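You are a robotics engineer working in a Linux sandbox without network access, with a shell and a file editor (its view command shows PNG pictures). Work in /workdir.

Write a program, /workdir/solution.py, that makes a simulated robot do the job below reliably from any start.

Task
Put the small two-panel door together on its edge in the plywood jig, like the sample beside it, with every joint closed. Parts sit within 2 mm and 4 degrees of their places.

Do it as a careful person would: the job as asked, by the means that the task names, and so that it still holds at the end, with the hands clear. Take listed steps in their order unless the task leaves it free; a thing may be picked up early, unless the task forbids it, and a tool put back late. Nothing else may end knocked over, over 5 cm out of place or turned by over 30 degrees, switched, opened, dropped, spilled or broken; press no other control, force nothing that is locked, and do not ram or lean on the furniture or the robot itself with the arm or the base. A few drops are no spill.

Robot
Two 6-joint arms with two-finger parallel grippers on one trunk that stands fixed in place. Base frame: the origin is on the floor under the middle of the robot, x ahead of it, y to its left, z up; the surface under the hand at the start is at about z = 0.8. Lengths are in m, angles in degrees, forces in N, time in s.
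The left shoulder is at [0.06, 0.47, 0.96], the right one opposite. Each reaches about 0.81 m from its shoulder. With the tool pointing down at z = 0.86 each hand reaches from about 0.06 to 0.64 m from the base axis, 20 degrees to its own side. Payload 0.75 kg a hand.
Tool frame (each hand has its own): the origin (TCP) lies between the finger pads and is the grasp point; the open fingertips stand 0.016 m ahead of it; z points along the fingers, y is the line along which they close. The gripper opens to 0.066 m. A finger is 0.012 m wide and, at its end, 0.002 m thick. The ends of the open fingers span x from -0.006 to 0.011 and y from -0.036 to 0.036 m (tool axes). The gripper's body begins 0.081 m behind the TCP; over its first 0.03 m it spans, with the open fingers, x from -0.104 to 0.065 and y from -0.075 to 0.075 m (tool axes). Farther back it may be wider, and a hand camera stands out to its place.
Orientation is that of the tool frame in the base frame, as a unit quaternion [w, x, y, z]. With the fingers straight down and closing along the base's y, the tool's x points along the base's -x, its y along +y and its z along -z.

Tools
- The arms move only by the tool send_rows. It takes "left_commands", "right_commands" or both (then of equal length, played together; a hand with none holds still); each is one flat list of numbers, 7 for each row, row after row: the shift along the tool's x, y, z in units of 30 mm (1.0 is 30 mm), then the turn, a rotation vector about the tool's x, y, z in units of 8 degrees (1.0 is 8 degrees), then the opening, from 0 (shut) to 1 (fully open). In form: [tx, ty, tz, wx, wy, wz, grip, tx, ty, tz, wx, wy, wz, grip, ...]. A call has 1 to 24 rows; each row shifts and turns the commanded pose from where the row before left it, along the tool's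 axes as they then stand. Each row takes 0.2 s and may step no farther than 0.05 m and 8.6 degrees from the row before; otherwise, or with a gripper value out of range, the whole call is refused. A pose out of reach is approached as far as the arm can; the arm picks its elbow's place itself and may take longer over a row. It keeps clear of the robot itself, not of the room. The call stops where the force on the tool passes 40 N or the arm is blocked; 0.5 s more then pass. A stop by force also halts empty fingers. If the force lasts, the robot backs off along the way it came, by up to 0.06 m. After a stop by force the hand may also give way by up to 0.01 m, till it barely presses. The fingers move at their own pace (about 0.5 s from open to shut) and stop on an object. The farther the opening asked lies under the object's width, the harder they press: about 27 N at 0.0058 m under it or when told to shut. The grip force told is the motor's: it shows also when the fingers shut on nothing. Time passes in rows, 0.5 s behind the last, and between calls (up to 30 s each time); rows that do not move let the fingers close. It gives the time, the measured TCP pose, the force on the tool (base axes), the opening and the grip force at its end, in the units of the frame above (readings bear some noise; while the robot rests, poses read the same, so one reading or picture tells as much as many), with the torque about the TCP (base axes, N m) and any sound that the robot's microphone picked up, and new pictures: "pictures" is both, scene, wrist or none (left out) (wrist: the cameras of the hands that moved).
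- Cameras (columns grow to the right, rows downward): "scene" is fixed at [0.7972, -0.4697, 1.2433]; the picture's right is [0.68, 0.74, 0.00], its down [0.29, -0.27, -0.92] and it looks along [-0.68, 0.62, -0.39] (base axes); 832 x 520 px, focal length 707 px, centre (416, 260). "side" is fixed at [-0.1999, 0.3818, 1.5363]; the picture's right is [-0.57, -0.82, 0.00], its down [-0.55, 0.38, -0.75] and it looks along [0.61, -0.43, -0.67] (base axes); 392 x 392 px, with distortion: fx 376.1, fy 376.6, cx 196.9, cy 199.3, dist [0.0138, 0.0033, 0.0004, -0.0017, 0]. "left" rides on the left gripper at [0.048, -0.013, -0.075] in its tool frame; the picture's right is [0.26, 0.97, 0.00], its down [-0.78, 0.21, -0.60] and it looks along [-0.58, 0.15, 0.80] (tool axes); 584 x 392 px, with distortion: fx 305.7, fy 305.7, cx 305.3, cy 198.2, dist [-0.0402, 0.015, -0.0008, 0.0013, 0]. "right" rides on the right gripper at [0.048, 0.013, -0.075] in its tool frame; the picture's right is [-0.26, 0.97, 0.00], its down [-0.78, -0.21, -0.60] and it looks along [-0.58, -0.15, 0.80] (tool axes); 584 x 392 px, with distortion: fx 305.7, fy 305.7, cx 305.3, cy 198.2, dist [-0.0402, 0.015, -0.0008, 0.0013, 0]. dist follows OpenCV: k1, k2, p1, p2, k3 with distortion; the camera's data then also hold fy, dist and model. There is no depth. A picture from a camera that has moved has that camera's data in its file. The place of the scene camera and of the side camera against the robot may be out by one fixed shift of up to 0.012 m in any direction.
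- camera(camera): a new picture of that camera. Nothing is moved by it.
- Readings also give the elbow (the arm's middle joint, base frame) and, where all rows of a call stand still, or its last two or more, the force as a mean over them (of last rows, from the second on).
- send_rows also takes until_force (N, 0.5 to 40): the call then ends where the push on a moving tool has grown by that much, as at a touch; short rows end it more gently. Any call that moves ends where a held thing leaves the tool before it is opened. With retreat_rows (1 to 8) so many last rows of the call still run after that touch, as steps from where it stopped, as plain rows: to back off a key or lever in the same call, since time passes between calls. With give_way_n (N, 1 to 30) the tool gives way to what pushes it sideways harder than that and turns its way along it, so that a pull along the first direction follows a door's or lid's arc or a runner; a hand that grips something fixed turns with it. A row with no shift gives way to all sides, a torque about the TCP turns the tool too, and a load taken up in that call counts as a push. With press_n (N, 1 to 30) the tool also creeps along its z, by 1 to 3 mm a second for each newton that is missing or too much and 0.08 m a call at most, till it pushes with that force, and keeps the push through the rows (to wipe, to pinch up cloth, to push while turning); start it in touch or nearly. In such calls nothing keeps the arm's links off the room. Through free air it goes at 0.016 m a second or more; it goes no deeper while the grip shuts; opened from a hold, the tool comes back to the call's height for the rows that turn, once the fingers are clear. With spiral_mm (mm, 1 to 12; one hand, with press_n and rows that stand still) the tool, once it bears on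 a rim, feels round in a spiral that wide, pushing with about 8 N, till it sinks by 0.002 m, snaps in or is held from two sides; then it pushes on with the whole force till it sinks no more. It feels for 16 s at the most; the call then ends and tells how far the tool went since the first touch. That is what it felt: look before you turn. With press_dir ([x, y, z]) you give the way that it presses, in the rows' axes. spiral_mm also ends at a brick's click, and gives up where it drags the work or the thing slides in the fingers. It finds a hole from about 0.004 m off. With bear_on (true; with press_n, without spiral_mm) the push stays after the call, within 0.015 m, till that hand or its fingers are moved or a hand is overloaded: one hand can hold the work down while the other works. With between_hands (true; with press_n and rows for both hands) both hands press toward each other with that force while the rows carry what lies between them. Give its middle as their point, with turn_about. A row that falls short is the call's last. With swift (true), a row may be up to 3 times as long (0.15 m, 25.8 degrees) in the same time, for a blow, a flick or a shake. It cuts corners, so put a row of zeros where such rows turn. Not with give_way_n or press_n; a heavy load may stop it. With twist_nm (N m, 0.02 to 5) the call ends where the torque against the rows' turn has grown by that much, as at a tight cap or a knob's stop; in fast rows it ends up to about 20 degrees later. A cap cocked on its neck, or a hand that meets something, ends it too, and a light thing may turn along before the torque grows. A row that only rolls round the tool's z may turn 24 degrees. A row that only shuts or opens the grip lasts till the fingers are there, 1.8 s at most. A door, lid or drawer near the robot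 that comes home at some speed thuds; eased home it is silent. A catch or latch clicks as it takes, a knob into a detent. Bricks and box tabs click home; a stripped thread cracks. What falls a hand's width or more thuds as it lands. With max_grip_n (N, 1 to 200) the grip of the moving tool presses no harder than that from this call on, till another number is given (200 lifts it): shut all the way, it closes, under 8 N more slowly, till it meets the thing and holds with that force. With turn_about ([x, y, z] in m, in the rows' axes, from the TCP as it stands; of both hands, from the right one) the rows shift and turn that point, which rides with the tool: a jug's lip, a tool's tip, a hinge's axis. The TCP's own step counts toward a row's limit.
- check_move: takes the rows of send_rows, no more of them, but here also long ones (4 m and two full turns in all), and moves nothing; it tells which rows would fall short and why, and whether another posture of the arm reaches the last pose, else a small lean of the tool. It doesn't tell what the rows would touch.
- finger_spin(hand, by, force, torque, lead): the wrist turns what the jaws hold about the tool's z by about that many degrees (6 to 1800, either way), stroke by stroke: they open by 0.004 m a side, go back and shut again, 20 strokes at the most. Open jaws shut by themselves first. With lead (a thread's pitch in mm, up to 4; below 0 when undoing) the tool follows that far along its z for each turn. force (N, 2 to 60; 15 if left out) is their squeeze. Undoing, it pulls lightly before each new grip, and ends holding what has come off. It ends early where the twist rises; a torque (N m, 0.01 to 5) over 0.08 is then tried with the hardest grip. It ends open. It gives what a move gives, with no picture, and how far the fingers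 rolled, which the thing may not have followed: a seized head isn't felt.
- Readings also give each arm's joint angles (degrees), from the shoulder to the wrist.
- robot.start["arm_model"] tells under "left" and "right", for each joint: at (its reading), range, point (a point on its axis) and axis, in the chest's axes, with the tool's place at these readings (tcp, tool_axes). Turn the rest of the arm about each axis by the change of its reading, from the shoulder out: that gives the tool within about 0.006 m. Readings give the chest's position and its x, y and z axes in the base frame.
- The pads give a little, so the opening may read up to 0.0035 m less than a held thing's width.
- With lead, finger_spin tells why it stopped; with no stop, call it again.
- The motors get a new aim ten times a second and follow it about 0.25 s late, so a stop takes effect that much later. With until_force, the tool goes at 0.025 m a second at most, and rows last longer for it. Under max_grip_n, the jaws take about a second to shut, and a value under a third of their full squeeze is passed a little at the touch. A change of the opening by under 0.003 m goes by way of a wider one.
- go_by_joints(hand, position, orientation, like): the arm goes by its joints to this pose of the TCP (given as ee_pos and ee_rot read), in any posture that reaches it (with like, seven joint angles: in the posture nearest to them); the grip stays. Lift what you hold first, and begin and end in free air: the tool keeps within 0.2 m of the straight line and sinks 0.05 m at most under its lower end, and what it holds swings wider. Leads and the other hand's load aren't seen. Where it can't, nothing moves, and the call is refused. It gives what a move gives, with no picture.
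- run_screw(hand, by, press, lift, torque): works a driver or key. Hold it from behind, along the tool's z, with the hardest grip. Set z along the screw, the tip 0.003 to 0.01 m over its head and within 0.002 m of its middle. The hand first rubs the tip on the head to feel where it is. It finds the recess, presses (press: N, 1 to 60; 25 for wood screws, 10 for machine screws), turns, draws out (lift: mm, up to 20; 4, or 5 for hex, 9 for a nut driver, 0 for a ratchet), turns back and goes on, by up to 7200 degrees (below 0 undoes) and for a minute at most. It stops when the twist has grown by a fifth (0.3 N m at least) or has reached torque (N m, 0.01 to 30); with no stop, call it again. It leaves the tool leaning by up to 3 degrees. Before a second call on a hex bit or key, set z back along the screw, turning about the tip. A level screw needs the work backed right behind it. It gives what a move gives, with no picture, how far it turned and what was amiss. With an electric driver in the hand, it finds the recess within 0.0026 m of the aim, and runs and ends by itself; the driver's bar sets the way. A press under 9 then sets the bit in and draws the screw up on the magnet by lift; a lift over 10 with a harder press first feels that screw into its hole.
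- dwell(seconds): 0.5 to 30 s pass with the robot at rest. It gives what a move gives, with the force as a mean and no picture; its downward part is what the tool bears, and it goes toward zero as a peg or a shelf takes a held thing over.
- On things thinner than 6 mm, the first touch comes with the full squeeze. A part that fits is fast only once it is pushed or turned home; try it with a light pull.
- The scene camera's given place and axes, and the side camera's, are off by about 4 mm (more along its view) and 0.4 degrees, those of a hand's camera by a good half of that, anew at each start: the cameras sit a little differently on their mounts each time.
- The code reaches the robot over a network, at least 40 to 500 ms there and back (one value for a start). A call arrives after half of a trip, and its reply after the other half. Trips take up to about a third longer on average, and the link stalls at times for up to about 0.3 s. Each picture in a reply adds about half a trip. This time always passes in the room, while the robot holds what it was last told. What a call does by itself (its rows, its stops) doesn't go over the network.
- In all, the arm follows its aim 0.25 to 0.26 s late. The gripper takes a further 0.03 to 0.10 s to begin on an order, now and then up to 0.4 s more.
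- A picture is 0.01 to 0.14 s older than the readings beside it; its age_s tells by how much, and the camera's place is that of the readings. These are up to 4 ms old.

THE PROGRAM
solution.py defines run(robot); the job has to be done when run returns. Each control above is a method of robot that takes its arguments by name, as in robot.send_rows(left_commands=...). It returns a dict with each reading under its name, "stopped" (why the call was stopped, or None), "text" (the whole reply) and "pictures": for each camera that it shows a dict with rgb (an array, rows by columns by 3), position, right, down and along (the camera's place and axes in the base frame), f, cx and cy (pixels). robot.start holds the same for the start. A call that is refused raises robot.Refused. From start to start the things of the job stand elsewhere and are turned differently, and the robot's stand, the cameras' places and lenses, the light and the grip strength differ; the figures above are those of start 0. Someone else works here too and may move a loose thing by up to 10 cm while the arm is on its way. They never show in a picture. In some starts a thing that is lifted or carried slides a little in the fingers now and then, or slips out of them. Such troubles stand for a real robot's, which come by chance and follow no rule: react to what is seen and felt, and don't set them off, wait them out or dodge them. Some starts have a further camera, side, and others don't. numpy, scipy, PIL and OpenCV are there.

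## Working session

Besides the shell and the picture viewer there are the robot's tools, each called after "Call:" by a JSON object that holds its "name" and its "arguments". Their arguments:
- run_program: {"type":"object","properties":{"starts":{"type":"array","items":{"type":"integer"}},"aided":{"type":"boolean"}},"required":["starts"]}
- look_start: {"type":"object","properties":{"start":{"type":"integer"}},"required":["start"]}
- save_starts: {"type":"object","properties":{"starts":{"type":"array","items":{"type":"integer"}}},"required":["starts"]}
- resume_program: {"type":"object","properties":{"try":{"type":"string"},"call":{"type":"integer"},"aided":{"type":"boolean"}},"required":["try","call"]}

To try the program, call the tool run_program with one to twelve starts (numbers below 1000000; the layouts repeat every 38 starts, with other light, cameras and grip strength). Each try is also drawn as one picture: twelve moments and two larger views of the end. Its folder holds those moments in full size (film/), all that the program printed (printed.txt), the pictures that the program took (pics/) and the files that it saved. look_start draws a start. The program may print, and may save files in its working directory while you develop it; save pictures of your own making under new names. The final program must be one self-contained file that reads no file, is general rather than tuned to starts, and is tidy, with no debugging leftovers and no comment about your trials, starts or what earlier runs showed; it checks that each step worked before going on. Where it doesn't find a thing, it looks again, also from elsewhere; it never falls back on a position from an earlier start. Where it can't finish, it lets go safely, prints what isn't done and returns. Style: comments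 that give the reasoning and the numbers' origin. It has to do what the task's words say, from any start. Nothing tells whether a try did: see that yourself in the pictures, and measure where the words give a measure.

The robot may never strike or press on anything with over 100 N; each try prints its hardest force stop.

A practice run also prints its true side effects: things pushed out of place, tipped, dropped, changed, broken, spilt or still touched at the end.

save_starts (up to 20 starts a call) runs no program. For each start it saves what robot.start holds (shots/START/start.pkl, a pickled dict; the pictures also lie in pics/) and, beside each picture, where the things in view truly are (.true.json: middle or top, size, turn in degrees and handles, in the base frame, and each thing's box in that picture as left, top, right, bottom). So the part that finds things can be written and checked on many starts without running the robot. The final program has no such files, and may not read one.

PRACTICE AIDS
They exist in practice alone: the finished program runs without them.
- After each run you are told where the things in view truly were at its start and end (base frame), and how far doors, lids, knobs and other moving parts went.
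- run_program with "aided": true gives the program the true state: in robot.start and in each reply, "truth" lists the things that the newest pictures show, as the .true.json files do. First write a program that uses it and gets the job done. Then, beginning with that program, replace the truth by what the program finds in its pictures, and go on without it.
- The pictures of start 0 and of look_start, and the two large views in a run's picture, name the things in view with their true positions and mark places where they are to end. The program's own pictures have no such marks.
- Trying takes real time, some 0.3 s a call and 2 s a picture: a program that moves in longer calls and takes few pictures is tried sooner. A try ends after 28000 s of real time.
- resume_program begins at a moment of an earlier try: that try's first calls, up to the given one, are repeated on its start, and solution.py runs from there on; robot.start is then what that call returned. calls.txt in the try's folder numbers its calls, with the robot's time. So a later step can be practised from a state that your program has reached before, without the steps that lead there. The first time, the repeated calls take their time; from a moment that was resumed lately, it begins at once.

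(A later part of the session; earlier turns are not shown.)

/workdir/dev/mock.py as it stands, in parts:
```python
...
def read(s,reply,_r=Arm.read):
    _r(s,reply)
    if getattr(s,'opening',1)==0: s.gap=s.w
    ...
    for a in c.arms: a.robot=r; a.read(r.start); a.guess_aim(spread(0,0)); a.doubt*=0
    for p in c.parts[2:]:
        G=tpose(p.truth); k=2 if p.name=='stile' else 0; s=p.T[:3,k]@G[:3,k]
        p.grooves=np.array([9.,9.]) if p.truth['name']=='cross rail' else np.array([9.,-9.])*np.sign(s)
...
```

```bash
cd /workdir/dev; python - <<'E'
s=open('mock.py').read()
s=s.replace("    for p in c.parts[2:]:\n","    for p in c.parts: p.blank=p.shape={'stile':STILE_BLANK,'rail':RAIL_BLANK,'panel':PANEL}[p.name]\n    for p in c.parts[2:]:\n")
open('mock.py','w').write(s)
E
timeout 300 python mock.py 1 -v 2>&1 | cut -c1-150 | tail -90
```

```text
start 1
   plan bottom stile stile 0.53 right []
   grasp stile right [-0.08 -0.21  0.03] [-0.    0.13 -0.99] [[ 0.  0. 11.]] 0.02
   deliver right [0.4  0.19]
   see stile [ 0.27 -0.01 31.65  0.09 -0.01 31.62] 0.60
   see stile [ 0.27 -0.01 31.65  0.09 -0.01 31.62] 0.60
   peck stile 15.60 0.70 0.22 [4.54 4.52] -7.97
   push stile -5.00 [ 0.21 -0.02 -4.97  0.06 -0.02 -4.98] 0
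   see stile [ 0.21 -0.02 -4.97  0.06 -0.02 -4.98] 0.60
   placed bottom stile stile 0.00
   plan cross rail rail 0.79 right []
   grasp rail right [ 0.09 -0.15 -0.13] [-0.18  0.68 -0.71] [[ 0.  0. 43.]] 0.03
   deliver right [0.25  inf  inf  inf]
   see rail [ 0.27  0.02 35.11  0.29  0.02 35.11] 0.60
   see rail [ 0.27  0.02 35.11  0.29  0.02 35.11] 0.60
   peck rail 19.00 0.70 0.21 [4.59 4.59] -7.93
   push rail -5.00 [ 0.17  0.01 -4.94  0.18  0.01 -4.94] 0
   see rail [ 0.17  0.01 -4.94  0.18  0.01 -4.94] 0.60
   placed cross rail rail 0.00
   plan left rail rail 1.37 right []
   grasp rail right [-0.05 -0.11 -0.03] [-0.3  -0.23 -0.92] [[  0.   3. -34.]] 0.04
   deliver right [ inf 0.64]
   see rail [ 0.3   0.02 35.12  0.29  0.02 35.12] 0.60
   see rail [ 0.3   0.02 35.12  0.29  0.02 35.12] 0.60
   peck rail 19.00 0.70 0.22 [4.59 4.59] -7.83
   push rail -5.00 [ 0.23  0.05 -4.83  0.22  0.05 -4.83] 0
   see rail [ 0.23  0.05 -4.83  0.22  0.05 -4.83] 0.60
   placed left rail rail 0.00
   plan right rail rail 2.14 right []
   grasp rail right [-0.08  0.03  0.04] [-0.  0. -1.] [[  0.  -3. -43.]] 0.04
   deliver right [ inf 1.54]
   see rail [ 0.    0.03 35.01  0.01  0.03 35.01] 0.60
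   see rail [ 0.    0.03 35.01  0.01  0.03 35.01] 0.60
   peck rail 19.00 0.70 0.02 [4.51 4.51] -7.97
   push rail -5.00 [-0.    0.06 -4.97  0.    0.06 -4.97] 0
   see rail [-0.    0.06 -4.97  0.    0.06 -4.97] 0.60
   placed right rail rail 0.00
   plan right panel panel 1.19 right []
   grasp panel right [-0.08 -0.29  0.02] [ 0.01  0.61 -0.79] [[-12.   0.  39.]] 0.01
   deliver right [0.76  inf  inf  inf]
   see panel [ -0.15  -0.06 142.88  -0.09  -0.06 142.89] 0.60
   see panel [ -0.15  -0.06 142.88  -0.09  -0.06 142.89] 0.60
   peck panel 127.00 0.70 0.12 [4.41 4.42] -7.97
   peck panel 108.00 0.70 0.10 [4.51 4.53] -7.98
   push panel 78.02 [-0.09 -0.01 78.04 -0.07 -0.01 78.04] 0
   push panel 56.04 [-0.09 -0.   56.06 -0.07 -0.   56.06] 0
   push panel 34.06 [-0.09  0.   34.08 -0.08  0.   34.09] 0
   push panel 12.08 [-0.1   0.01 12.1  -0.08  0.01 12.11] 0
   push panel -5.00 [-0.1   0.01 -4.98 -0.08  0.01 -4.96] 0
   see panel [-0.1   0.01 -4.98 -0.08  0.01 -4.96] 0.60
   placed right panel panel 0.00
   plan left panel panel 2.59 left []
   grasp panel left [-0.07 -0.04  0.15] [-0.   -0.71 -0.71] [[12.  0. 30.]] 0.01
   deliver left [1.83  inf  inf  inf]
   see panel [  0.02  -0.09 142.99   0.05  -0.09 142.97] 0.60
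   see panel [  0.02  -0.09 142.99   0.05  -0.09 142.97] 0.60
   peck panel 127.00 0.70 0.05 [4.49 4.47] -8.02
   peck panel 108.00 0.70 0.03 [4.48 4.47] -8.02
   push panel 77.98 [ 0.02  0.06 77.96  0.02  0.06 77.96] 0
   push panel 55.96 [ 0.01  0.09 55.93  0.01  0.09 55.93] 0
   push panel 33.93 [ 0.01  0.11 33.89  0.    0.11 33.9 ] 0
   push panel 11.90 [ 0.    0.14 11.86 -0.    0.14 11.87] 0
   push panel -5.00 [-0.    0.16 -5.04 -0.01  0.16 -5.02] 0
   see panel [-0.    0.16 -5.04 -0.01  0.16 -5.02] 0.60
   placed left panel panel 0.00
   plan top stile stile 0.16 right []
   grasp stile right [ 0.01  0.08 -0.01] [ 0.    0.26 -0.97] [[ 0.  0. -5.]] 0.02
   deliver right [ inf 0.09]
   see stile [ 0.08 -0.03 35.03  0.04 -0.03 35.02] 0.60
   see stile [ 0.08 -0.03 35.03  0.04 -0.03 35.02] 0.60
   peck stile 19.00 0.70 0.06 [4.52 4.51] -7.99
   push stile -5.00 [ 0.05 -0.03 -4.99  0.02 -0.03 -4.99] 0
   see stile [ 0.05 -0.03 -4.99  0.02 -0.03 -4.99] 0.60
   placed top stile stile 0.00
 done 7 calls 128 t 389 cpu 15
```

```bash
cd /workdir/dev; (timeout 550 python mock.py 0 2 3 4 5 > /tmp/a.txt 2>&1 & timeout 550 python mock.py 7 9 11 21 22 37 > /tmp/b.txt 2>&1; wait); cat /tmp/a.txt /tmp/b.txt | sed 's/^ *//; s/  */ /g' | awk '/^start/{printf "\n"} /^deliver/{ if ($0 ~ /\[ ?inf( inf)*\]/) printf "HO "; next} {sub(/^plan /,""); printf "%s; ", $0}' | cut -c1-700
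```

```text
start 0; bottom stile stile 0.56 left []; cross rail rail 0.45 left []; right rail rail 1.90 right []; left rail rail 10.68 left []; left panel panel 0.45 left []; the left arm has no clear way; SETBACK the left arm has no clear way; left panel panel 0.45 left []; the left arm has no clear way; SETBACK the left arm has no clear way; left panel panel 0.45 left []; the left arm has no clear way; SETBACK the left arm has no clear way; done 4 calls 65 t 194 cpu 17; 
start 2; bottom stile stile 4.44 right ['rail']; bottom stile stile 0.44 right []; cross rail rail 1.36 right []; right rail rail 1.58 right []; left rail rail 2.51 right []; right panel panel 0.69 right []; left panel panel 1.33 right []; top stile stile 0.07 right []; done 7 calls 140 t 425 cpu 15; 
start 3; bottom stile stile 0.45 right []; right rail rail 1.22 right []; cross rail rail 1.44 right []; left rail rail 6.79 right []; right panel panel 1.07 right []; left panel panel 1.87 left []; top stile stile 0.10 right []; done 7 calls 130 t 407 cpu 15; 
start 4; bottom stile stile 0.45 right []; right rail rail 1.08 right []; cross rail rail 4.21 right []; left rail rail 9.42 right []; HO right panel panel 1.02 right []; left panel panel 2.07 left []; top stile stile 0.09 right []; done 7 calls 142 t 429 cpu 14; 
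start 5; bottom stile stile 4.52 left ['rail']; the left hand finds no place for the rail; SETBACK the left hand finds no place for the rail; the left hand finds no place for the rail; SETBACK the left hand finds no place for the rail; the left hand finds no place for the rail; SETBACK the left hand finds no place for the rail; the left hand finds no place for the rail; SETBACK the left hand finds no place for the rail; the left hand finds no place for the rail; SETBACK the left hand finds no place for the rail; the left hand finds no place for the rail; SETBACK the left hand finds no place for the rail; the left hand finds no place for the rail; SETBACK the left hand finds no place for the 
start 7; bottom stile stile 0.52 right []; left rail rail 1.64 right []; right rail rail 2.84 right []; cross rail rail 2.92 right []; left panel panel 0.95 left []; right panel panel 3.13 right []; top stile stile 0.16 right []; done 7 calls 130 t 391 cpu 16; 
start 9; bottom stile stile 4.53 right ['rail']; bottom stile stile 0.53 right []; cross rail rail 1.13 right []; left rail rail 1.36 right []; right rail rail 1.50 right []; left panel panel 0.89 left []; right panel panel 2.91 right []; top stile stile 0.13 right []; done 7 calls 140 t 420 cpu 16; 
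start 11; bottom stile stile 0.68 left []; cross rail rail 0.86 right []; right rail rail 2.07 right []; left rail rail 5.89 left []; left panel panel 1.00 left []; right panel panel 4.77 left []; HO the right arm has no clear way; SETBACK the right arm has no clear way; the left hand finds no place for the panel; SETBACK the left hand finds no place for the panel; the left hand finds no place for the panel; SETBACK the left hand finds no place for the panel; the left hand finds no place for the panel; SETBACK the left hand finds no place for the panel; the left hand finds no place for the panel; SETBACK the left hand finds no place for the panel; the left hand finds no place for the panel; 
start 21; bottom stile stile 4.51 left ['rail']; bottom stile stile 0.51 left []; right rail rail 1.22 right []; cross rail rail 1.37 right []; left rail rail 7.71 right []; HO left panel panel 0.40 left []; right panel panel 1.80 left []; top stile stile 0.16 left []; done 7 calls 154 t 473 cpu 16; 
start 22; bottom stile stile 4.50 right ['rail']; bottom stile stile 0.50 right []; left rail rail 1.26 right []; cross rail rail 1.44 right []; right rail rail 2.52 right []; right panel panel 1.21 right []; left panel panel 2.65 left []; top stile stile 0.15 right []; done 7 calls 141 t 424 cpu 13; 
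start 37; bottom stile stile 0.56 right []; cross rail rail 0.14 right []; left rail rail 0.61 right []; right rail rail 2.22 right []; the left arm has no clear way; SETBACK the left arm has no clear way; right rail rail 2.22 right []; the left arm has no clear way; SETBACK the left arm has no clear way; right rail rail 2.22 right []; the left arm has no clear way; SETBACK the left arm has no clear way; done 3 calls 50 t 152 cpu 14; 
```

```bash
cd /workdir; wc -l src/*.py dev/*.py; cat src/p1_geometry.py
```

```text
   230 src/p1_geometry.py
    90 src/p2_body.py
   321 src/p3_belief.py
   179 src/p4_arm.py
   122 src/p5_cell.py
    90 src/p6_survey.py
   203 src/p7_detect.py
   123 src/p8_grasp.py
   218 src/p9_hands.py
   244 src/pa_job.py
    13 dev/a1.py
   102 dev/ba.py
    43 dev/base0.py
    26 dev/col.py
    60 dev/dev.py
    78 dev/exp.py
    15 dev/g.py
    30 dev/kin0.py
    14 dev/km.py
    45 dev/km2.py
  1820 dev/lib.py
    35 dev/mock.py
    23 dev/shapes0.py
    20 dev/stub.py
    15 dev/sv.py
    32 dev/t1.py
    22 dev/t10.py
    25 dev/t2.py
    21 dev/t3.py
    29 dev/t4.py
    18 dev/t5.py
     9 dev/t6.py
    35 dev/t7.py
    11 dev/t8.py
    21 dev/t9.py
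   118 dev/vis0.py
  4500 total
import collections
import functools
import itertools

import cv2
import numpy as np
from scipy.spatial.transform import Rotation

MM = 0.001
DEG = np.pi / 180
BENCH = 0.8
EX, EY, EZ = np.eye(3)


class Setback(Exception):
    """A step did not work out; the job looks at things afresh and tries again."""


# --------------------------------------------------------------------------------------
# Poses (4 x 4 matrices; most helpers also take stacks of them)
# --------------------------------------------------------------------------------------

def unit(v):
    return v / np.maximum(np.linalg.norm(v, axis=-1, keepdims=True), 1e-12)


def skew(v):
    return np.cross(np.eye(3), np.asarray(v, float)[..., None, :])


def rot(vector):
    angle = np.linalg.norm(vector, axis=-1)[..., None, None]
    k = skew(unit(np.asarray(vector, float)))
    return np.eye(3) + np.sin(angle) * k + (1 - np.cos(angle)) * (k @ k)


def pose(R=np.eye(3), p=(0, 0, 0)):
    T = np.zeros(np.broadcast_shapes(np.shape(R)[:-2], np.shape(p)[:-1]) + (4, 4))
    T[..., :3, :3], T[..., :3, 3], T[..., 3, 3] = R, p, 1
    return T


def inverse(T):
    back = np.swapaxes(T[..., :3, :3], -1, -2)
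    return pose(back, -(back @ T[..., :3, 3:])[..., 0])


def apply(T, points):
    return points @ np.swapaxes(T[..., :3, :3], -1, -2) + T[..., None, :3, 3]


def moved(T, shift):
    return pose(T[..., :3, :3], T[..., :3, 3] + shift)


def nudge(T, step):
    """Shifts T by step[:3] and turns it about its own origin by step[3:]."""
    return pose(rot(step[..., 3:]) @ T[..., :3, :3], T[..., :3, 3] + step[..., :3])


def step_to(T, goal):
    """The step that nudges T onto goal."""
    turn = Rotation.from_matrix(goal[:3, :3] @ T[:3, :3].T).as_rotvec()
    return np.r_[goal[:3, 3] - T[:3, 3], turn]


def lever(arm):
    """How a point at `arm` from a frame's origin shifts with that frame's step (3 x 6)."""
    return np.concatenate([np.broadcast_to(np.eye(3), np.shape(arm) + (3,)), -skew(arm)], -1)


def spread(mm, degrees):
    return np.r_[np.ones(3) * mm * MM, np.ones(3) * degrees * DEG]


def box(x, y, z):
    """Low and high corner in metres from three sizes (centred) or ranges in millimetres."""
    return np.array([(-v / 2, v / 2) if np.isscalar(v) else v for v in (x, y, z)], float).T * MM


def skin(boxes, pitch):
    """Points on the faces of boxes, at most `pitch` apart."""
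    points = []
    for low, high in boxes:
        axes = [np.linspace(a, b, int(np.ceil((b - a) / pitch)) + 1) for a, b in zip(low, high)]
        grid = np.stack(np.meshgrid(*axes), -1).reshape(-1, 3)
        points.append(grid[((grid == low) | (grid == high)).any(1)])
    return np.concatenate(points)


def distance(points, solids, cap=50 * MM):
    """Signed distance of points to the nearest of solids (pairs of boxes and pose), up to cap."""
    flat = np.float32(points).reshape(-1, 3).T.copy()
    nearest = np.full(flat.shape[1], cap, np.float32)
    for boxes, T in solids:
        low, high = boxes[:, 0].min(0), boxes[:, 1].max(0)
        middle, reach = T[:3, :3] @ (high + low) / 2 + T[:3, 3], np.abs(T[:3, :3]) @ (high - low) / 2
        k = np.flatnonzero((np.abs(flat - np.float32(middle)[:, None])
                            < np.float32(reach + cap)[:, None]).all(0))
        local = np.float32(T[:3, :3].T) @ (flat[:, k] - np.float32(T[:3, 3:]))
        for low, high in np.float32(boxes) if len(k) else ():
            out = np.maximum(low[:, None] - local, local - high[:, None])
            gap = np.sqrt((np.maximum(out, 0) ** 2).sum(0)) + np.minimum(out.max(0), 0)
            nearest[k] = np.minimum(nearest[k], gap)
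    return nearest.reshape(np.shape(points)[:-1])


def grown(solids, margin):
    return [(boxes + [[-margin], [margin]], T) for boxes, T in solids]


def cast(eye, rays, solids):
    """For rays eye + t * ray: the t at which each first meets a solid, and which one."""
    depth, which = np.full(len(rays), np.inf), np.full(len(rays), -1)

    def entry(origin, slope, low, high):
        a, b = (low - origin)[:, None] * slope, (high - origin)[:, None] * slope
        near, far = np.minimum(a, b).max(0), np.maximum(a, b).min(0)
        return np.where((near < far) & (near > 0), near, np.inf)

    for n, (boxes, T) in enumerate(solids):
        origin, slope = (eye - T[:3, 3]) @ T[:3, :3], 1 / (T[:3, :3].T @ rays.T + 1e-12)
        low, high = boxes[:, 0].min(0), boxes[:, 1].max(0)
        within = ((low < origin) & (origin < high)).all()
        k = np.flatnonzero(within | (entry(origin, slope, low, high) < depth))
        if len(k):
            t = np.min([entry(origin, slope[:, k], *b) for b in boxes], 0)
            nearer = t < depth[k]
            depth[k[nearer]], which[k[nearer]] = t[nearer], n
    return depth, which


# --------------------------------------------------------------------------------------
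# The shapes of the parts and fixtures
# --------------------------------------------------------------------------------------

class Shape:
    """Boxes minus holes, with sample points every 1.5 mm along all outer edges.

    Rounded edges show `ease` mm inside the sharp ones.
    """

    def __init__(self, wood, solids, holes=(), ease=0.0):
        self.wood, self.ease, self.bulk = wood, ease * MM, np.array(solids)
        # The share of its edges that a true fit finds at the least; those of walnut are faint.
        self.least = 0.55 if wood == "walnut" else 0.7
        self.half = np.abs(self.bulk).max((0, 1))
        self.skin = skin(solids, 12 * MM)
        self.corners = skin(solids, 1.0)
        cuts = [np.unique(np.round([b[:, k] for b in [*solids, *holes]], 7)) for k in range(3)]
        cells = np.stack(np.meshgrid(*[(c[1:] + c[:-1]) / 2 for c in cuts], indexing="ij"), -1)
        full = np.zeros(cells.shape[:3], bool)
        for group, value in ((solids, True), (holes, False)):
            for low, high in group:
                full[((cells > low) & (cells < high)).all(-1)] = value
        self.boxes = np.array(list(self._merge(cuts, full)))
        rows = np.array(list(self._edges(cuts, full)))
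        points, self.along, self.face_a, self.face_b = np.split(rows[:, :12], 4, 1)
        self.points = points - self.ease * (self.face_a + self.face_b)
        self.edge, self.rank = rows[:, 12:14].T.astype(int)
        self.to_corner = rows[:, 14]
        # A few points on every edge, for trying many poses at once.
        count = np.bincount(self.edge)[self.edge]
        few = (self.rank % 16 == 8) | ((self.rank == 0) & (count >= 8) & (count <= 18))
        self.frame = self.points[few], self.along[few], (self.face_a[few], self.face_b[few])

    @staticmethod
    def _merge(cuts, full):
        """Covers the full cells with few boxes, each grown as far as it goes."""
        todo = full.copy()
        while todo.any():
            low = np.argwhere(todo)[0]
            high = low + 1
            for k, (end, way) in itertools.product(range(3), ((high, 1), (low, -1))):
                while low[k] >= 0 and high[k] <= full.shape[k] \
                        and full[tuple(map(slice, low, high))].all():
                    end[k] += way
                end[k] -= way
            todo[tuple(map(slice, low, high))] = False
            yield [[cuts[k][end[k]] for k in range(3)] for end in (low, high)]

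    @staticmethod
    def _edges(cuts, full):
        """An outer edge runs where just one of the four cells round a grid line is full."""
        axes, padded, number = np.eye(3), np.pad(full, 1), 0
        for k, a, b in ((0, 1, 2), (1, 2, 0), (2, 0, 1)):
            for i, j, c in itertools.product(range(len(cuts[a])), range(len(cuts[b])), range(4)):
                four = padded.transpose(a, b, k)[i:i + 2, j:j + 2].reshape(4, -1)
                ends = np.flatnonzero(np.diff(np.int8(four[c] & (four.sum(0) == 1))))
                for start, stop in cuts[k][ends].reshape(-1, 2):
                    count, number = int((stop - start) / (1.5 * MM)), number + 1
                    for n in range(count):
                        s = (stop - start) * (n + 0.5) / count
                        point = axes[a] * cuts[a][i] + axes[b] * cuts[b][j] + axes[k] * (start + s)
                        yield [*point, *axes[k], *axes[a] * (1 - 2 * (c // 2)),
                               *axes[b] * (1 - 2 * (c % 2)), number, n - count // 2,
                               min(s, stop - start - s)]


# Sizes in mm, measured from the hand cameras' pictures to about 0.2 mm. Every part's axes
# are those it has in the door: x along the stiles, y through the door, z up. The grooves
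# are 6.4 wide for tenons and panel tongues of about 5.3, which leaves half a millimetre a side.
GROOVE = 6.4
STILE = Shape("maple", [box(260, 18, 35)],
              [box(244.4, GROOVE, (9.3, 17.5))]
              + [box(x, GROOVE, (-2.5, 17.5)) for x in ((-122.2, -102.8), 18.6, (102.8, 122.2))])
END_RAIL = Shape("maple", [box(35, 18, 100), box(18.4, 5.2, 138)],
                 [box((9.2, 17.5), GROOVE, 100)], ease=0.35)
CROSS_RAIL = Shape("maple", [box(34, 18, 100), box(17.6, 5.2, 138)],
                   [box(x, GROOVE, 100) for x in ((8.8, 17), (-17, -8.8))], ease=0.35)
PANEL = Shape("walnut", [box(93, 5.3, 115), box(68.5, 13, 90.5)], ease=0.3)
JIG = Shape("ply", [box(296, 67.4, (0, 27.6))], [box(261.6, 20, (12, 27.6))], ease=0.15)
PANEL_RACK = Shape("ply", [box(125, 100, (0, 35.8))],
                   [box(96.3, y, (4, 35.8)) for y in ((-35.2, -20.8), (20.8, 35.2))], ease=0.15)
RAIL_RACK = Shape("ply", [box(170, 60, (0, 23.8))],
                  [box((x - 3.8, x + 3.8), 21, (4, 23.8)) for x in (-58, 0, 58)], ease=0.15)
SAMPLE = Shape("maple", [box(260, 18, (12, 182))],
               [box(x, y, (47, 147)) for x in ((-95, -17), (17, 95)) for y in ((-9, -3), (3, 9))],
               ease=0.1)
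# Until it is seen where their grooves are, parts are fitted without them.
STILE_BLANK = Shape("maple", STILE.bulk)
RAIL_BLANK = Shape("maple", (END_RAIL.bulk + CROSS_RAIL.bulk) / 2, ease=0.35)

# The turns that leave a part looking the same.
HALF_TURNS = pose(rot(np.pi * np.eye(4, 3, -1)))
SYMMETRIES = {STILE: HALF_TURNS[[0, 3]], END_RAIL: HALF_TURNS[:2], CROSS_RAIL: HALF_TURNS, PANEL: HALF_TURNS}


def trace(*words):
    pass
```

```bash
cd /workdir; cat src/p2_body.py src/p3_belief.py
```

```text
# --------------------------------------------------------------------------------------
# The arm's kinematics and outline
# --------------------------------------------------------------------------------------

# From robot.start["arm_model"]: upper arm (with its crank), forearm, wrist centre to TCP.
# Both arms are described with the right one's joint signs, from the shoulder.
UPPER, CRANK, FOREARM, HAND = 0.30585, 11.227 * DEG, 0.3, 0.2
TOOL_AT_ZERO = rot(90 * DEG * EY)
# Joint ranges less a margin; the elbow stays bent and the wrist off its singular straight.
JOINT_RANGE = np.array([[-165, -90, 26, -165, 14, -168], [165, 66, 168, 165, 121, 168]]) * DEG


def links(q):
    """Elbow, wrist centre, tool pose and joint axes for joint angles q (..., 6)."""
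    def turn(axis, angle):
        return rot(angle[..., None] * axis)

    waist = turn(EZ, q[..., 0])
    elbow = (waist @ turn(EY, q[..., 1] + CRANK))[..., 2] * UPPER
    forearm = waist @ turn(EY, q[..., 1] + q[..., 2] - 90 * DEG)
    wrist = elbow + forearm[..., 0] * FOREARM
    hand = forearm @ turn(EX, q[..., 3]) @ turn(EY, q[..., 4])
    tool = pose(hand @ turn(EX, q[..., 5]) @ TOOL_AT_ZERO, wrist + hand[..., 0] * HAND)
    axes = [waist[..., 2], waist[..., 1], waist[..., 1], forearm[..., 0], hand[..., 1], hand[..., 0]]
    return elbow, wrist, tool, axes


def forward(q):
    return links(q)[2]


def jacobian(q):
    elbow, wrist, tool, axes = links(q)
    arms = tool[:3, 3] - np.array([0 * elbow, 0 * elbow, elbow, wrist, wrist, wrist])
    return np.c_[np.cross(axes, arms), axes].T


def joints_for(T):
    """Joint angles for tool poses; beyond its reach the arm comes out straight."""
    wrist = T[..., :3, 3] - T[..., :3, 2] * HAND
    waist, out = np.arctan2(wrist[..., 1], wrist[..., 0]), np.hypot(wrist[..., 0], wrist[..., 1])
    cosine = ((wrist * wrist).sum(-1) - UPPER ** 2 - FOREARM ** 2) / (2 * UPPER * FOREARM)
    bend = np.arccos(np.clip(cosine, -1, 1))
    lean = np.arctan2(out, wrist[..., 2]) \
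        - np.arctan2(FOREARM * np.sin(bend), UPPER + FOREARM * np.cos(bend))
    forearm = rot(waist[..., None] * EZ) @ rot((lean + bend - 90 * DEG)[..., None] * EY)
    M = np.swapaxes(forearm, -1, -2) @ T[..., :3, :3] @ TOOL_AT_ZERO.T
    return np.stack([waist, lean - CRANK, bend + CRANK, np.arctan2(M[..., 1, 0], -M[..., 2, 0]),
                     np.arccos(np.clip(M[..., 0, 0], -1, 1)),
                     np.arctan2(M[..., 0, 1], M[..., 0, 2])], -1)


def leeway(q):
    """How far the joint nearest to the end of its range is from it."""
    return np.minimum(q - JOINT_RANGE[0], JOINT_RANGE[1] - q).min(-1)


OPEN = 66 * MM
TIP = 16 * MM
# The gripper's outline in tool axes (mm), from the task's figures and side-on pictures of it.
# A finger's cross-sections: z, x from and to, and y from and to beyond half the opening.
FINGER = np.array([[16, -3, 8, 0, 2.5], [11, -5, 10, 0.4, 4.5], [5, -7, 12, 0.9, 7],
                   [-3, -10, 15, 1.5, 10], [-13, -14, 18, 2.3, 14], [-27, -20, 24, 3.4, 20],
                   [-44, -28, 30, 4.8, 26], [-58, -24, 24, 6, 27], [-75, -21, 21, 6, 27]]) * MM
# The fingers' rail, the motor, the housing on -x, the hand camera on +x and the wrist.
HOUSING = np.array([box((-37, 21), 152, (-98, -74)), box((-39, 20), 64, (-145, -98)),
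                    box((-113, -39), 54, (-138, -92)), box((21, 65), 50, (-94, -70)),
                    box(60, 60, (-200, -145))])
HOUSING_SKIN = skin(HOUSING, 26 * MM)
LINK_RADIUS = 42 * MM


def finger_points(gap):
    return np.array([(x, side * (gap / 2 + y), z) for z, x0, x1, y0, y1 in FINGER
                     for x in (x0, (x0 + x1) / 2, x1) for y in (y0, y1) for side in (1, -1)])


def gripper_points(gap):
    return np.r_[finger_points(gap), HOUSING_SKIN]


def gripper_boxes(gap):
    boxes = list(HOUSING)
    for (a, b), side in itertools.product(zip(FINGER, FINGER[1:]), (1, -1)):
        _, x0, x1, y0, y1 = (a + b) / 2
        inner, outer = side * (gap / 2 + y0), side * (gap / 2 + y1)
        boxes.append([[x0, min(inner, outer), b[0]], [x1, max(inner, outer), a[0]]])
    return np.array(boxes)


# --------------------------------------------------------------------------------------
# What is known: one Kalman filter over the poses of arms, cameras and things
# --------------------------------------------------------------------------------------

class Belief:
    """Frames, and the joint covariance P of their errors (six entries each)."""

    def __init__(self):
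        self.frames, self.P = [], np.zeros((0, 0))

    def correct(self, x):
        for frame, step in zip(self.frames, x.reshape(-1, 6)):
            frame.correct(step)

    def save(self):
        return self.P.copy(), [dict(vars(frame)) for frame in self.frames]

    def restore(self, saved):
        self.P = saved[0].copy()
        for frame, state in zip(self.frames, saved[1]):
            vars(frame).update(state)


class Frame:
    """An uncertain pose, given in its parent's axes."""

    def __init__(self, belief, local, sigma, parent=None):
        self.belief, self.span = belief, slice(len(belief.P), len(belief.P) + 6)
        belief.frames.append(self)
        belief.P = np.pad(belief.P, (0, 6))
        self.put(local, sigma, parent)

    @property
    def T(self):
        return self.local if self.parent is None else self.parent.T @ self.local

    def put(self, local, sigma, parent=None):
        self.local, self.parent = local, parent
        self.fade(0, sigma)

    def fade(self, keep, sigma):
        """Keeps that share of the frame's error, and adds new ones (six sizes, or a mode a row)."""
        P, modes = self.belief.P, np.diag(sigma) if np.ndim(sigma) == 1 else sigma
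        P[self.span] *= keep
        P[:, self.span] *= keep
        P[self.span, self.span] += modes.T @ modes

    def correct(self, step):
        self.local = nudge(self.local, step)

    def own_jacobian(self):
        return np.eye(6)

    def jacobian(self, at):
        """How the belief's entries shift the point `at`, riding with this frame, and turn it."""
        J = np.zeros((6, len(self.belief.P))) if self.parent is None else self.parent.jacobian(at)
        axes = np.eye(3) if self.parent is None else self.parent.T[:3, :3]
        carry = np.r_[lever(at - self.T[:3, 3]), np.eye(6)[3:]]
        J[:, self.span] = carry @ np.kron(np.eye(2), axes) @ self.own_jacobian()
        return J

    def attach(self, parent):
        """From now on the frame rides with `parent`, or with None it stays where it is."""
        T, P = self.T, self.belief.P
        J, origin = self.jacobian(T[:3, 3]), np.eye(4)
        if parent is not None:
            J, origin = J - parent.jacobian(T[:3, 3]), parent.T
        change = np.eye(len(P))
        change[self.span] = np.kron(np.eye(2), origin[:3, :3].T) @ J
        self.belief.P = change @ P @ change.T
        self.local, self.parent = inverse(origin) @ T, parent


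class Joints(Frame):
    """The tool's pose at the joint readings q; its six errors are the joints' zero offsets."""

    offsets = q = np.zeros(6)

    def correct(self, step):
        self.offsets = self.offsets + step
        self.local = forward(self.q + self.offsets)

    def own_jacobian(self):
        return jacobian(self.q + self.offsets)


class Thing(Frame):
    def __init__(self, belief, name, shape, T, sigma):
        super().__init__(belief, T, sigma)
        self.name, self.shape, self.blank = name, shape, shape

    @property
    def solid(self):
        return self.shape.boxes, self.T


# --------------------------------------------------------------------------------------
# Pictures, and the fit of known shapes to their edges
# --------------------------------------------------------------------------------------

BINS = 12


def camera_pose(picture):
    u, _, v = np.linalg.svd(np.array([picture[k] for k in ("right", "down", "along")], float).T)
    return pose(u @ v, picture["position"])


class View:
    """One picture with its edges, its wood colours and where the robot hides the view."""

    def __init__(self, picture, camera, robot_solids):
        self.camera = camera
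        self.focal = np.array([picture["f"], picture.get("fy", picture["f"])])
        self.centre = np.array([picture["cx"], picture["cy"]]) - 0.5
        self.dist = np.array(picture.get("dist", np.zeros(5)), float)
        rgb = cv2.GaussianBlur(np.float32(picture["rgb"]), (0, 0), 0.7)
        self.size = np.array(rgb.shape[1::-1])
        self.image = rgb @ np.float32([[1 / 3, 1, -0.5], [1 / 3, 0, 1], [1 / 3, -1, -0.5]])

        # Warmth is log(red / blue) over that of the pale bench: about 0.45 on plywood and
        # 0.6 to 1.3 on maple, whatever the brightness. The casts differ by up to 0.15.
        self.light = rgb.max(-1)
        warmth = np.log((rgb[..., 0] + 2) / (rgb[..., 2] + 2))
        pale = (self.light > 100) & (warmth < 0.25)
        tint, self.bench_light = [np.median(v[pale]) if pale.sum() > 2000 else usual
                                  for v, usual in ((warmth, 0.07), (self.light, 170))]
        self.warmth = warmth - tint

        # The robot is black; so is its table, hence only black within its outline counts.
        black = np.uint8((self.light < 100) & (self.light - rgb.min(-1) < 8 + 0.25 * self.light))
        black = cv2.dilate(cv2.morphologyEx(black, cv2.MORPH_OPEN, np.ones((3, 3))), np.ones((9, 9)))
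        grid = np.stack(np.meshgrid(*[np.arange(4, n + 4, 8) for n in self.size]), -1)
        outline = cast(self.T[:3, 3], self.rays(grid), robot_solids)[1] >= 0
        outline = cv2.dilate(np.uint8(outline.reshape(grid.shape[:2])), np.ones((5, 5)))
        self.hidden = black * np.kron(outline, np.ones((8, 8)))[:len(rgb), :self.size[0]] > 0
        self.hidden = np.pad(self.hidden[4:-4, 4:-4], 4, constant_values=True)

    @property
    def T(self):
        return self.camera.T

    def to_edge(self):
        """For each of BINS directions, how many eighths of a pixel off such an edge runs."""
        level = cv2.GaussianBlur(self.image[..., 0], (0, 0), 1.5)[..., None] + 25
        gx, gy = (cv2.Sobel(self.image, cv2.CV_32F, *k, scale=250) / level for k in ((1, 0), (0, 1)))
        a, b, c = (gx * gx).sum(-1), (gy * gy).sum(-1), (gx * gy).sum(-1)
        angle, size = np.arctan2(2 * c, a - b) / 2, np.sqrt((a + b) / 2 + np.hypot((a - b) / 2, c))
        edges = cv2.Canny(np.int16(size * np.cos(angle)), np.int16(size * np.sin(angle)), 50, 100,
                          L2gradient=True) * ~self.hidden > 0
        return np.stack([cv2.convertScaleAbs(np.minimum(32, cv2.distanceTransform(
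            np.uint8(~edges | (np.cos(2 * (angle - k * np.pi / BINS)) < np.cos(30 * DEG))),
            cv2.DIST_L2, 3)), alpha=8) for k in range(BINS)])

    def nearness(self, u, bins, blur):
        """Whether the places u can be seen, and from 0 to 1 how near to such edges they are."""
        seen, index = self.pixel(u)
        return seen, np.exp(-0.5 * (np.arange(256) / (8 * blur)) ** 2)[self.to_edge[(bins, *index)]]

    def project(self, X):
        T = self.T
        local = T[:3, :3].T @ X.reshape(-1, 3).T - (T[:3, 3] @ T[:3, :3])[:, None]
        x, y = np.clip(local[:2] / np.maximum(local[2], MM), -1.6, 1.6)
        (k1, k2, p1, p2), r = self.dist[:4], x * x + y * y
        scale = 1 + (k1 + k2 * r) * r + 2 * p2 * x + 2 * p1 * y
        return np.stack([(x * scale + p2 * r) * self.focal[0] + self.centre[0],
                         (y * scale + p1 * r) * self.focal[1] + self.centre[1]], -1).reshape(X.shape[:-1] + (2,))

    def slope(self, X):
        """How the pixels of the points X change with them (2 x 3 each)."""
        steps = self.project(X[..., None, :] + np.eye(4, 3) * 1e-6)
        return np.swapaxes(steps[..., :3, :] - steps[..., 3:, :], -1, -2) / 1e-6

    def rays(self, pixels):
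        x = cv2.undistortPoints(((pixels - self.centre) / self.focal).reshape(-1, 1, 2),
                                np.eye(3), self.dist)[:, 0]
        return np.c_[x, np.ones(len(x))] @ self.T[:3, :3].T

    def pixel(self, u):
        """Whether the places u can be seen, and their index into the picture."""
        index = tuple(np.clip(u[..., k] + 0.5, 0, self.size[k] - 1).astype(int) for k in (1, 0))
        return ~self.hidden[index], index

    def outline(self, shape, T, solids, pitch, whole=False):
        """Points about `pitch` pixels apart on the shape's edges that no solid hides.

        Gives their numbers, places, pixels and the edges' normals in the picture.
        """
        camera, R = self.T, T[:3, :3]
        eye, X = camera[:3, 3], apply(T, shape.points)
        facing = unit((eye - X) @ R)
        k = np.flatnonzero((np.maximum((shape.face_a * facing).sum(1), (shape.face_b * facing).sum(1)) > 0.02)
                           & ((X - eye) @ camera[:3, 2] > 0.03))
        u = self.project(X[k])
        along = self.project(X[k] + shape.along[k] @ R.T * MM) - u
        scale = np.linalg.norm(along, axis=1) + 1e-9
        keep = (shape.rank[k] % np.maximum(1, np.round(pitch / (1.5 * scale))) == 0) \
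            & (shape.to_corner[k] / MM * scale > 2) & (whole | ((u > -30) & (u < self.size + 30)).all(1))
        k, u, along = k[keep], u[keep], along[keep]
        proud = X[k] + (shape.face_a + shape.face_b)[k] @ R.T * (shape.ease + 0.2 * MM)
        keep = cast(eye, proud - eye, solids)[0] > 1
        return k[keep], X[k[keep]], u[keep], unit(along[keep])[:, ::-1] * [1, -1]

    def edges_near(self, u, normal, window):
        """Along each normal, the offset of the likeliest edge and its contrast."""
        s = np.arange(-window - 2, window + 2.1, 0.5)
        line = u[:, None] + s[:, None] * normal[:, None]
        profile = sum(cv2.remap(self.image, np.float32(line + (normal[:, ::-1] * [a, -a])[:, None]),
                                None, cv2.INTER_LINEAR, borderMode=cv2.BORDER_REPLICATE)
                      for a in (-1.2, 0, 1.2)) / 3
        change = np.linalg.norm(profile[:, 3:] - profile[:, :-3], axis=-1) / 1.5
        a, b, c, s = change[:, :-2], change[:, 1:-1], change[:, 2:], s[1:-4] + 0.75
        contrast = b / ((profile[:, 4:-1, 0] + profile[:, 1:-4, 0]) / 2 + 25)
        contrast *= (b >= a) & (b > c) & (contrast > 0.025)
        best = np.arange(len(u)), (np.minimum(contrast, 0.12) * np.exp(-0.85 * (s / window) ** 2)).argmax(1)
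        return s[best[1]] + 0.25 * ((a - c) / np.minimum(a - 2 * b + c, -1e-6))[best], contrast[best]


def direction_bin(normal):
    return np.round(np.arctan2(normal[..., 1], normal[..., 0]) / np.pi * BINS).astype(int) % BINS


def against(view, thing):
    """How the belief's entries move the thing against the view's camera (6 x entries)."""
    at = thing.T[:3, 3]
    return thing.jacobian(at) - view.camera.jacobian(at)


def search(frame, pairs, solids, rng):
    """Tries poses all over the frame's uncertainty; gives the correction that fits best.

    A cross-entropy search on the distance to like-running edges. It is left out where
    the outlines are known to a pixel or so, which `fit` takes in by itself.
    """
    P = frame.belief.P
    G = frame.jacobian(frame.T[:3, 3])
    modes = np.linalg.solve(np.linalg.cholesky(G @ P @ G.T + 1e-12 * np.eye(6)), G @ P).T
    groups = []
    for view, thing in pairs:
        k, X, u, normal = view.outline(thing.shape, thing.T, solids, 5)
        # A long edge counts little more than a short one, which alone fixes the way along it.
        edge = thing.shape.edge[k]
        keep = rng.random(len(k)) < 1.3 / np.sqrt(np.bincount(edge)[edge])
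        X, u, normal = X[keep], u[keep], normal[keep]
        J = view.slope(X) @ lever(X - thing.T[:3, 3]) @ (against(view, thing) @ modes)
        groups.append((view, u, direction_bin(normal), J))
    shifts = np.concatenate([np.linalg.norm(group[3], axis=(1, 2)) for group in groups])
    if len(shifts) < 15 or np.percentile(shifts, 80) < 1.5:
        return np.zeros(len(P))
    every = len(shifts) // 400 + 1
    tries = rng.normal(size=(1500, 6))
    for blur in np.geomspace(np.clip(np.median(shifts) / 2, 2, 6), 1.2, 9):
        score = -0.5 * (tries ** 2).sum(1)
        for view, u, bins, J in groups:
            seen, near = view.nearness(u[::every] + np.tensordot(tries, J[::every], (1, 2)), bins[::every], blur)
            score += np.where(seen, near, 0.35).sum(1)
        best = tries[np.argsort(-score)[:40]]
        scatter = rng.multivariate_normal(np.zeros(6), 0.4 * np.cov(best.T) + 1e-5 * np.eye(6), 480)
        tries = np.r_[best, np.tile(best, (12, 1)) + scatter]
    return modes @ best[0]


def measure(view, thing, solids, window):
    """Edge offsets in pixels, their weights, and how they change with the thing's step."""
    k, X, u, normal = view.outline(thing.shape, thing.T, solids, 5)
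    edge, apart = thing.shape.edge[k], u[:, None] - u
    # Two edges that nearly coincide in the picture blur into one, and tell nothing.
    twin = (np.abs((apart * normal[:, None]).sum(-1)) < 3) & ((apart ** 2).sum(-1) < 30) \
        & (np.abs(normal @ normal.T) > 0.9) & (edge[:, None] != edge)
    keep = view.pixel(u)[0] & ~twin.any(1)
    if not keep.any():
        return None
    X, normal, edge = X[keep], normal[keep], edge[keep]
    offset, contrast = view.edges_near(u[keep], normal, window)
    # A point is good to 0.3 px, but those of one edge share another 0.2 px; edges that lie
    # on the bench are smeared by their shadow.
    length = np.bincount(edge)[edge]
    weight = np.minimum(contrast / 0.08, 1) / (0.09 + 0.04 * length)
    weight[X[:, 2] < BENCH + 2 * MM] *= 0.1
    slope = (normal[:, None] @ view.slope(X) @ lever(X - thing.T[:3, 3]))[:, 0]
    return offset, weight, slope, length ** -0.5


def fit(belief, pairs, solids, start):
    """Updates the belief from the edges of (view, thing) pairs, beginning at `start`.

    An iterated filter step with robust weights. `solids` gives the present occluders.
    Returns the share of edge points that were found, and how many there were to find.
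    """
    x, P = start, belief.P
    belief.correct(x)
    for window in (4, 3, 2):
        occluders = solids()
        seen = [(view, thing, *edges) for view, thing in pairs
                if (edges := measure(view, thing, occluders, window))]
        if not seen:
            belief.correct(-x)
            return 0.0, 0
        G = np.concatenate([against(view, thing) for view, thing, *_ in seen])
        # The shapes are not exact, so no picture tells more than this.
        S = G @ P @ G.T + np.diag(np.tile(spread(0.1, 0.05), len(seen)) ** 2)
        y = now = (G @ x).reshape(-1, 6)
        for cut in np.linspace(window, window / 2, 5):
            A, b = np.zeros_like(S), np.zeros(len(S))
            for n, (_, _, offset, weight, g, _) in enumerate(seen):
                miss = offset - g @ (y[n] - now[n])
                gw = g.T * weight * np.maximum(1 - (miss / cut) ** 2, 0) ** 2
                block = slice(6 * n, 6 * n + 6)
                A[block, block], b[block] = gw @ g, gw @ (offset + g @ now[n])
            gain = np.linalg.inv(np.eye(len(S)) + A @ S)
            y = (S @ gain @ b).reshape(-1, 6)
        x, before = P @ G.T @ gain @ b, x
        belief.correct(x - before)
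    P = P - P @ G.T @ gain @ A @ G @ P
    belief.P = (P + P.T) / 2
    found = np.concatenate([(weight > 0) & (np.abs(offset - g @ (y[n] - now[n])) < 0.9)
                            for n, (_, _, offset, weight, g, _) in enumerate(seen)])
    return np.average(found, weights=np.concatenate([entry[-1] for entry in seen])), len(found)
```

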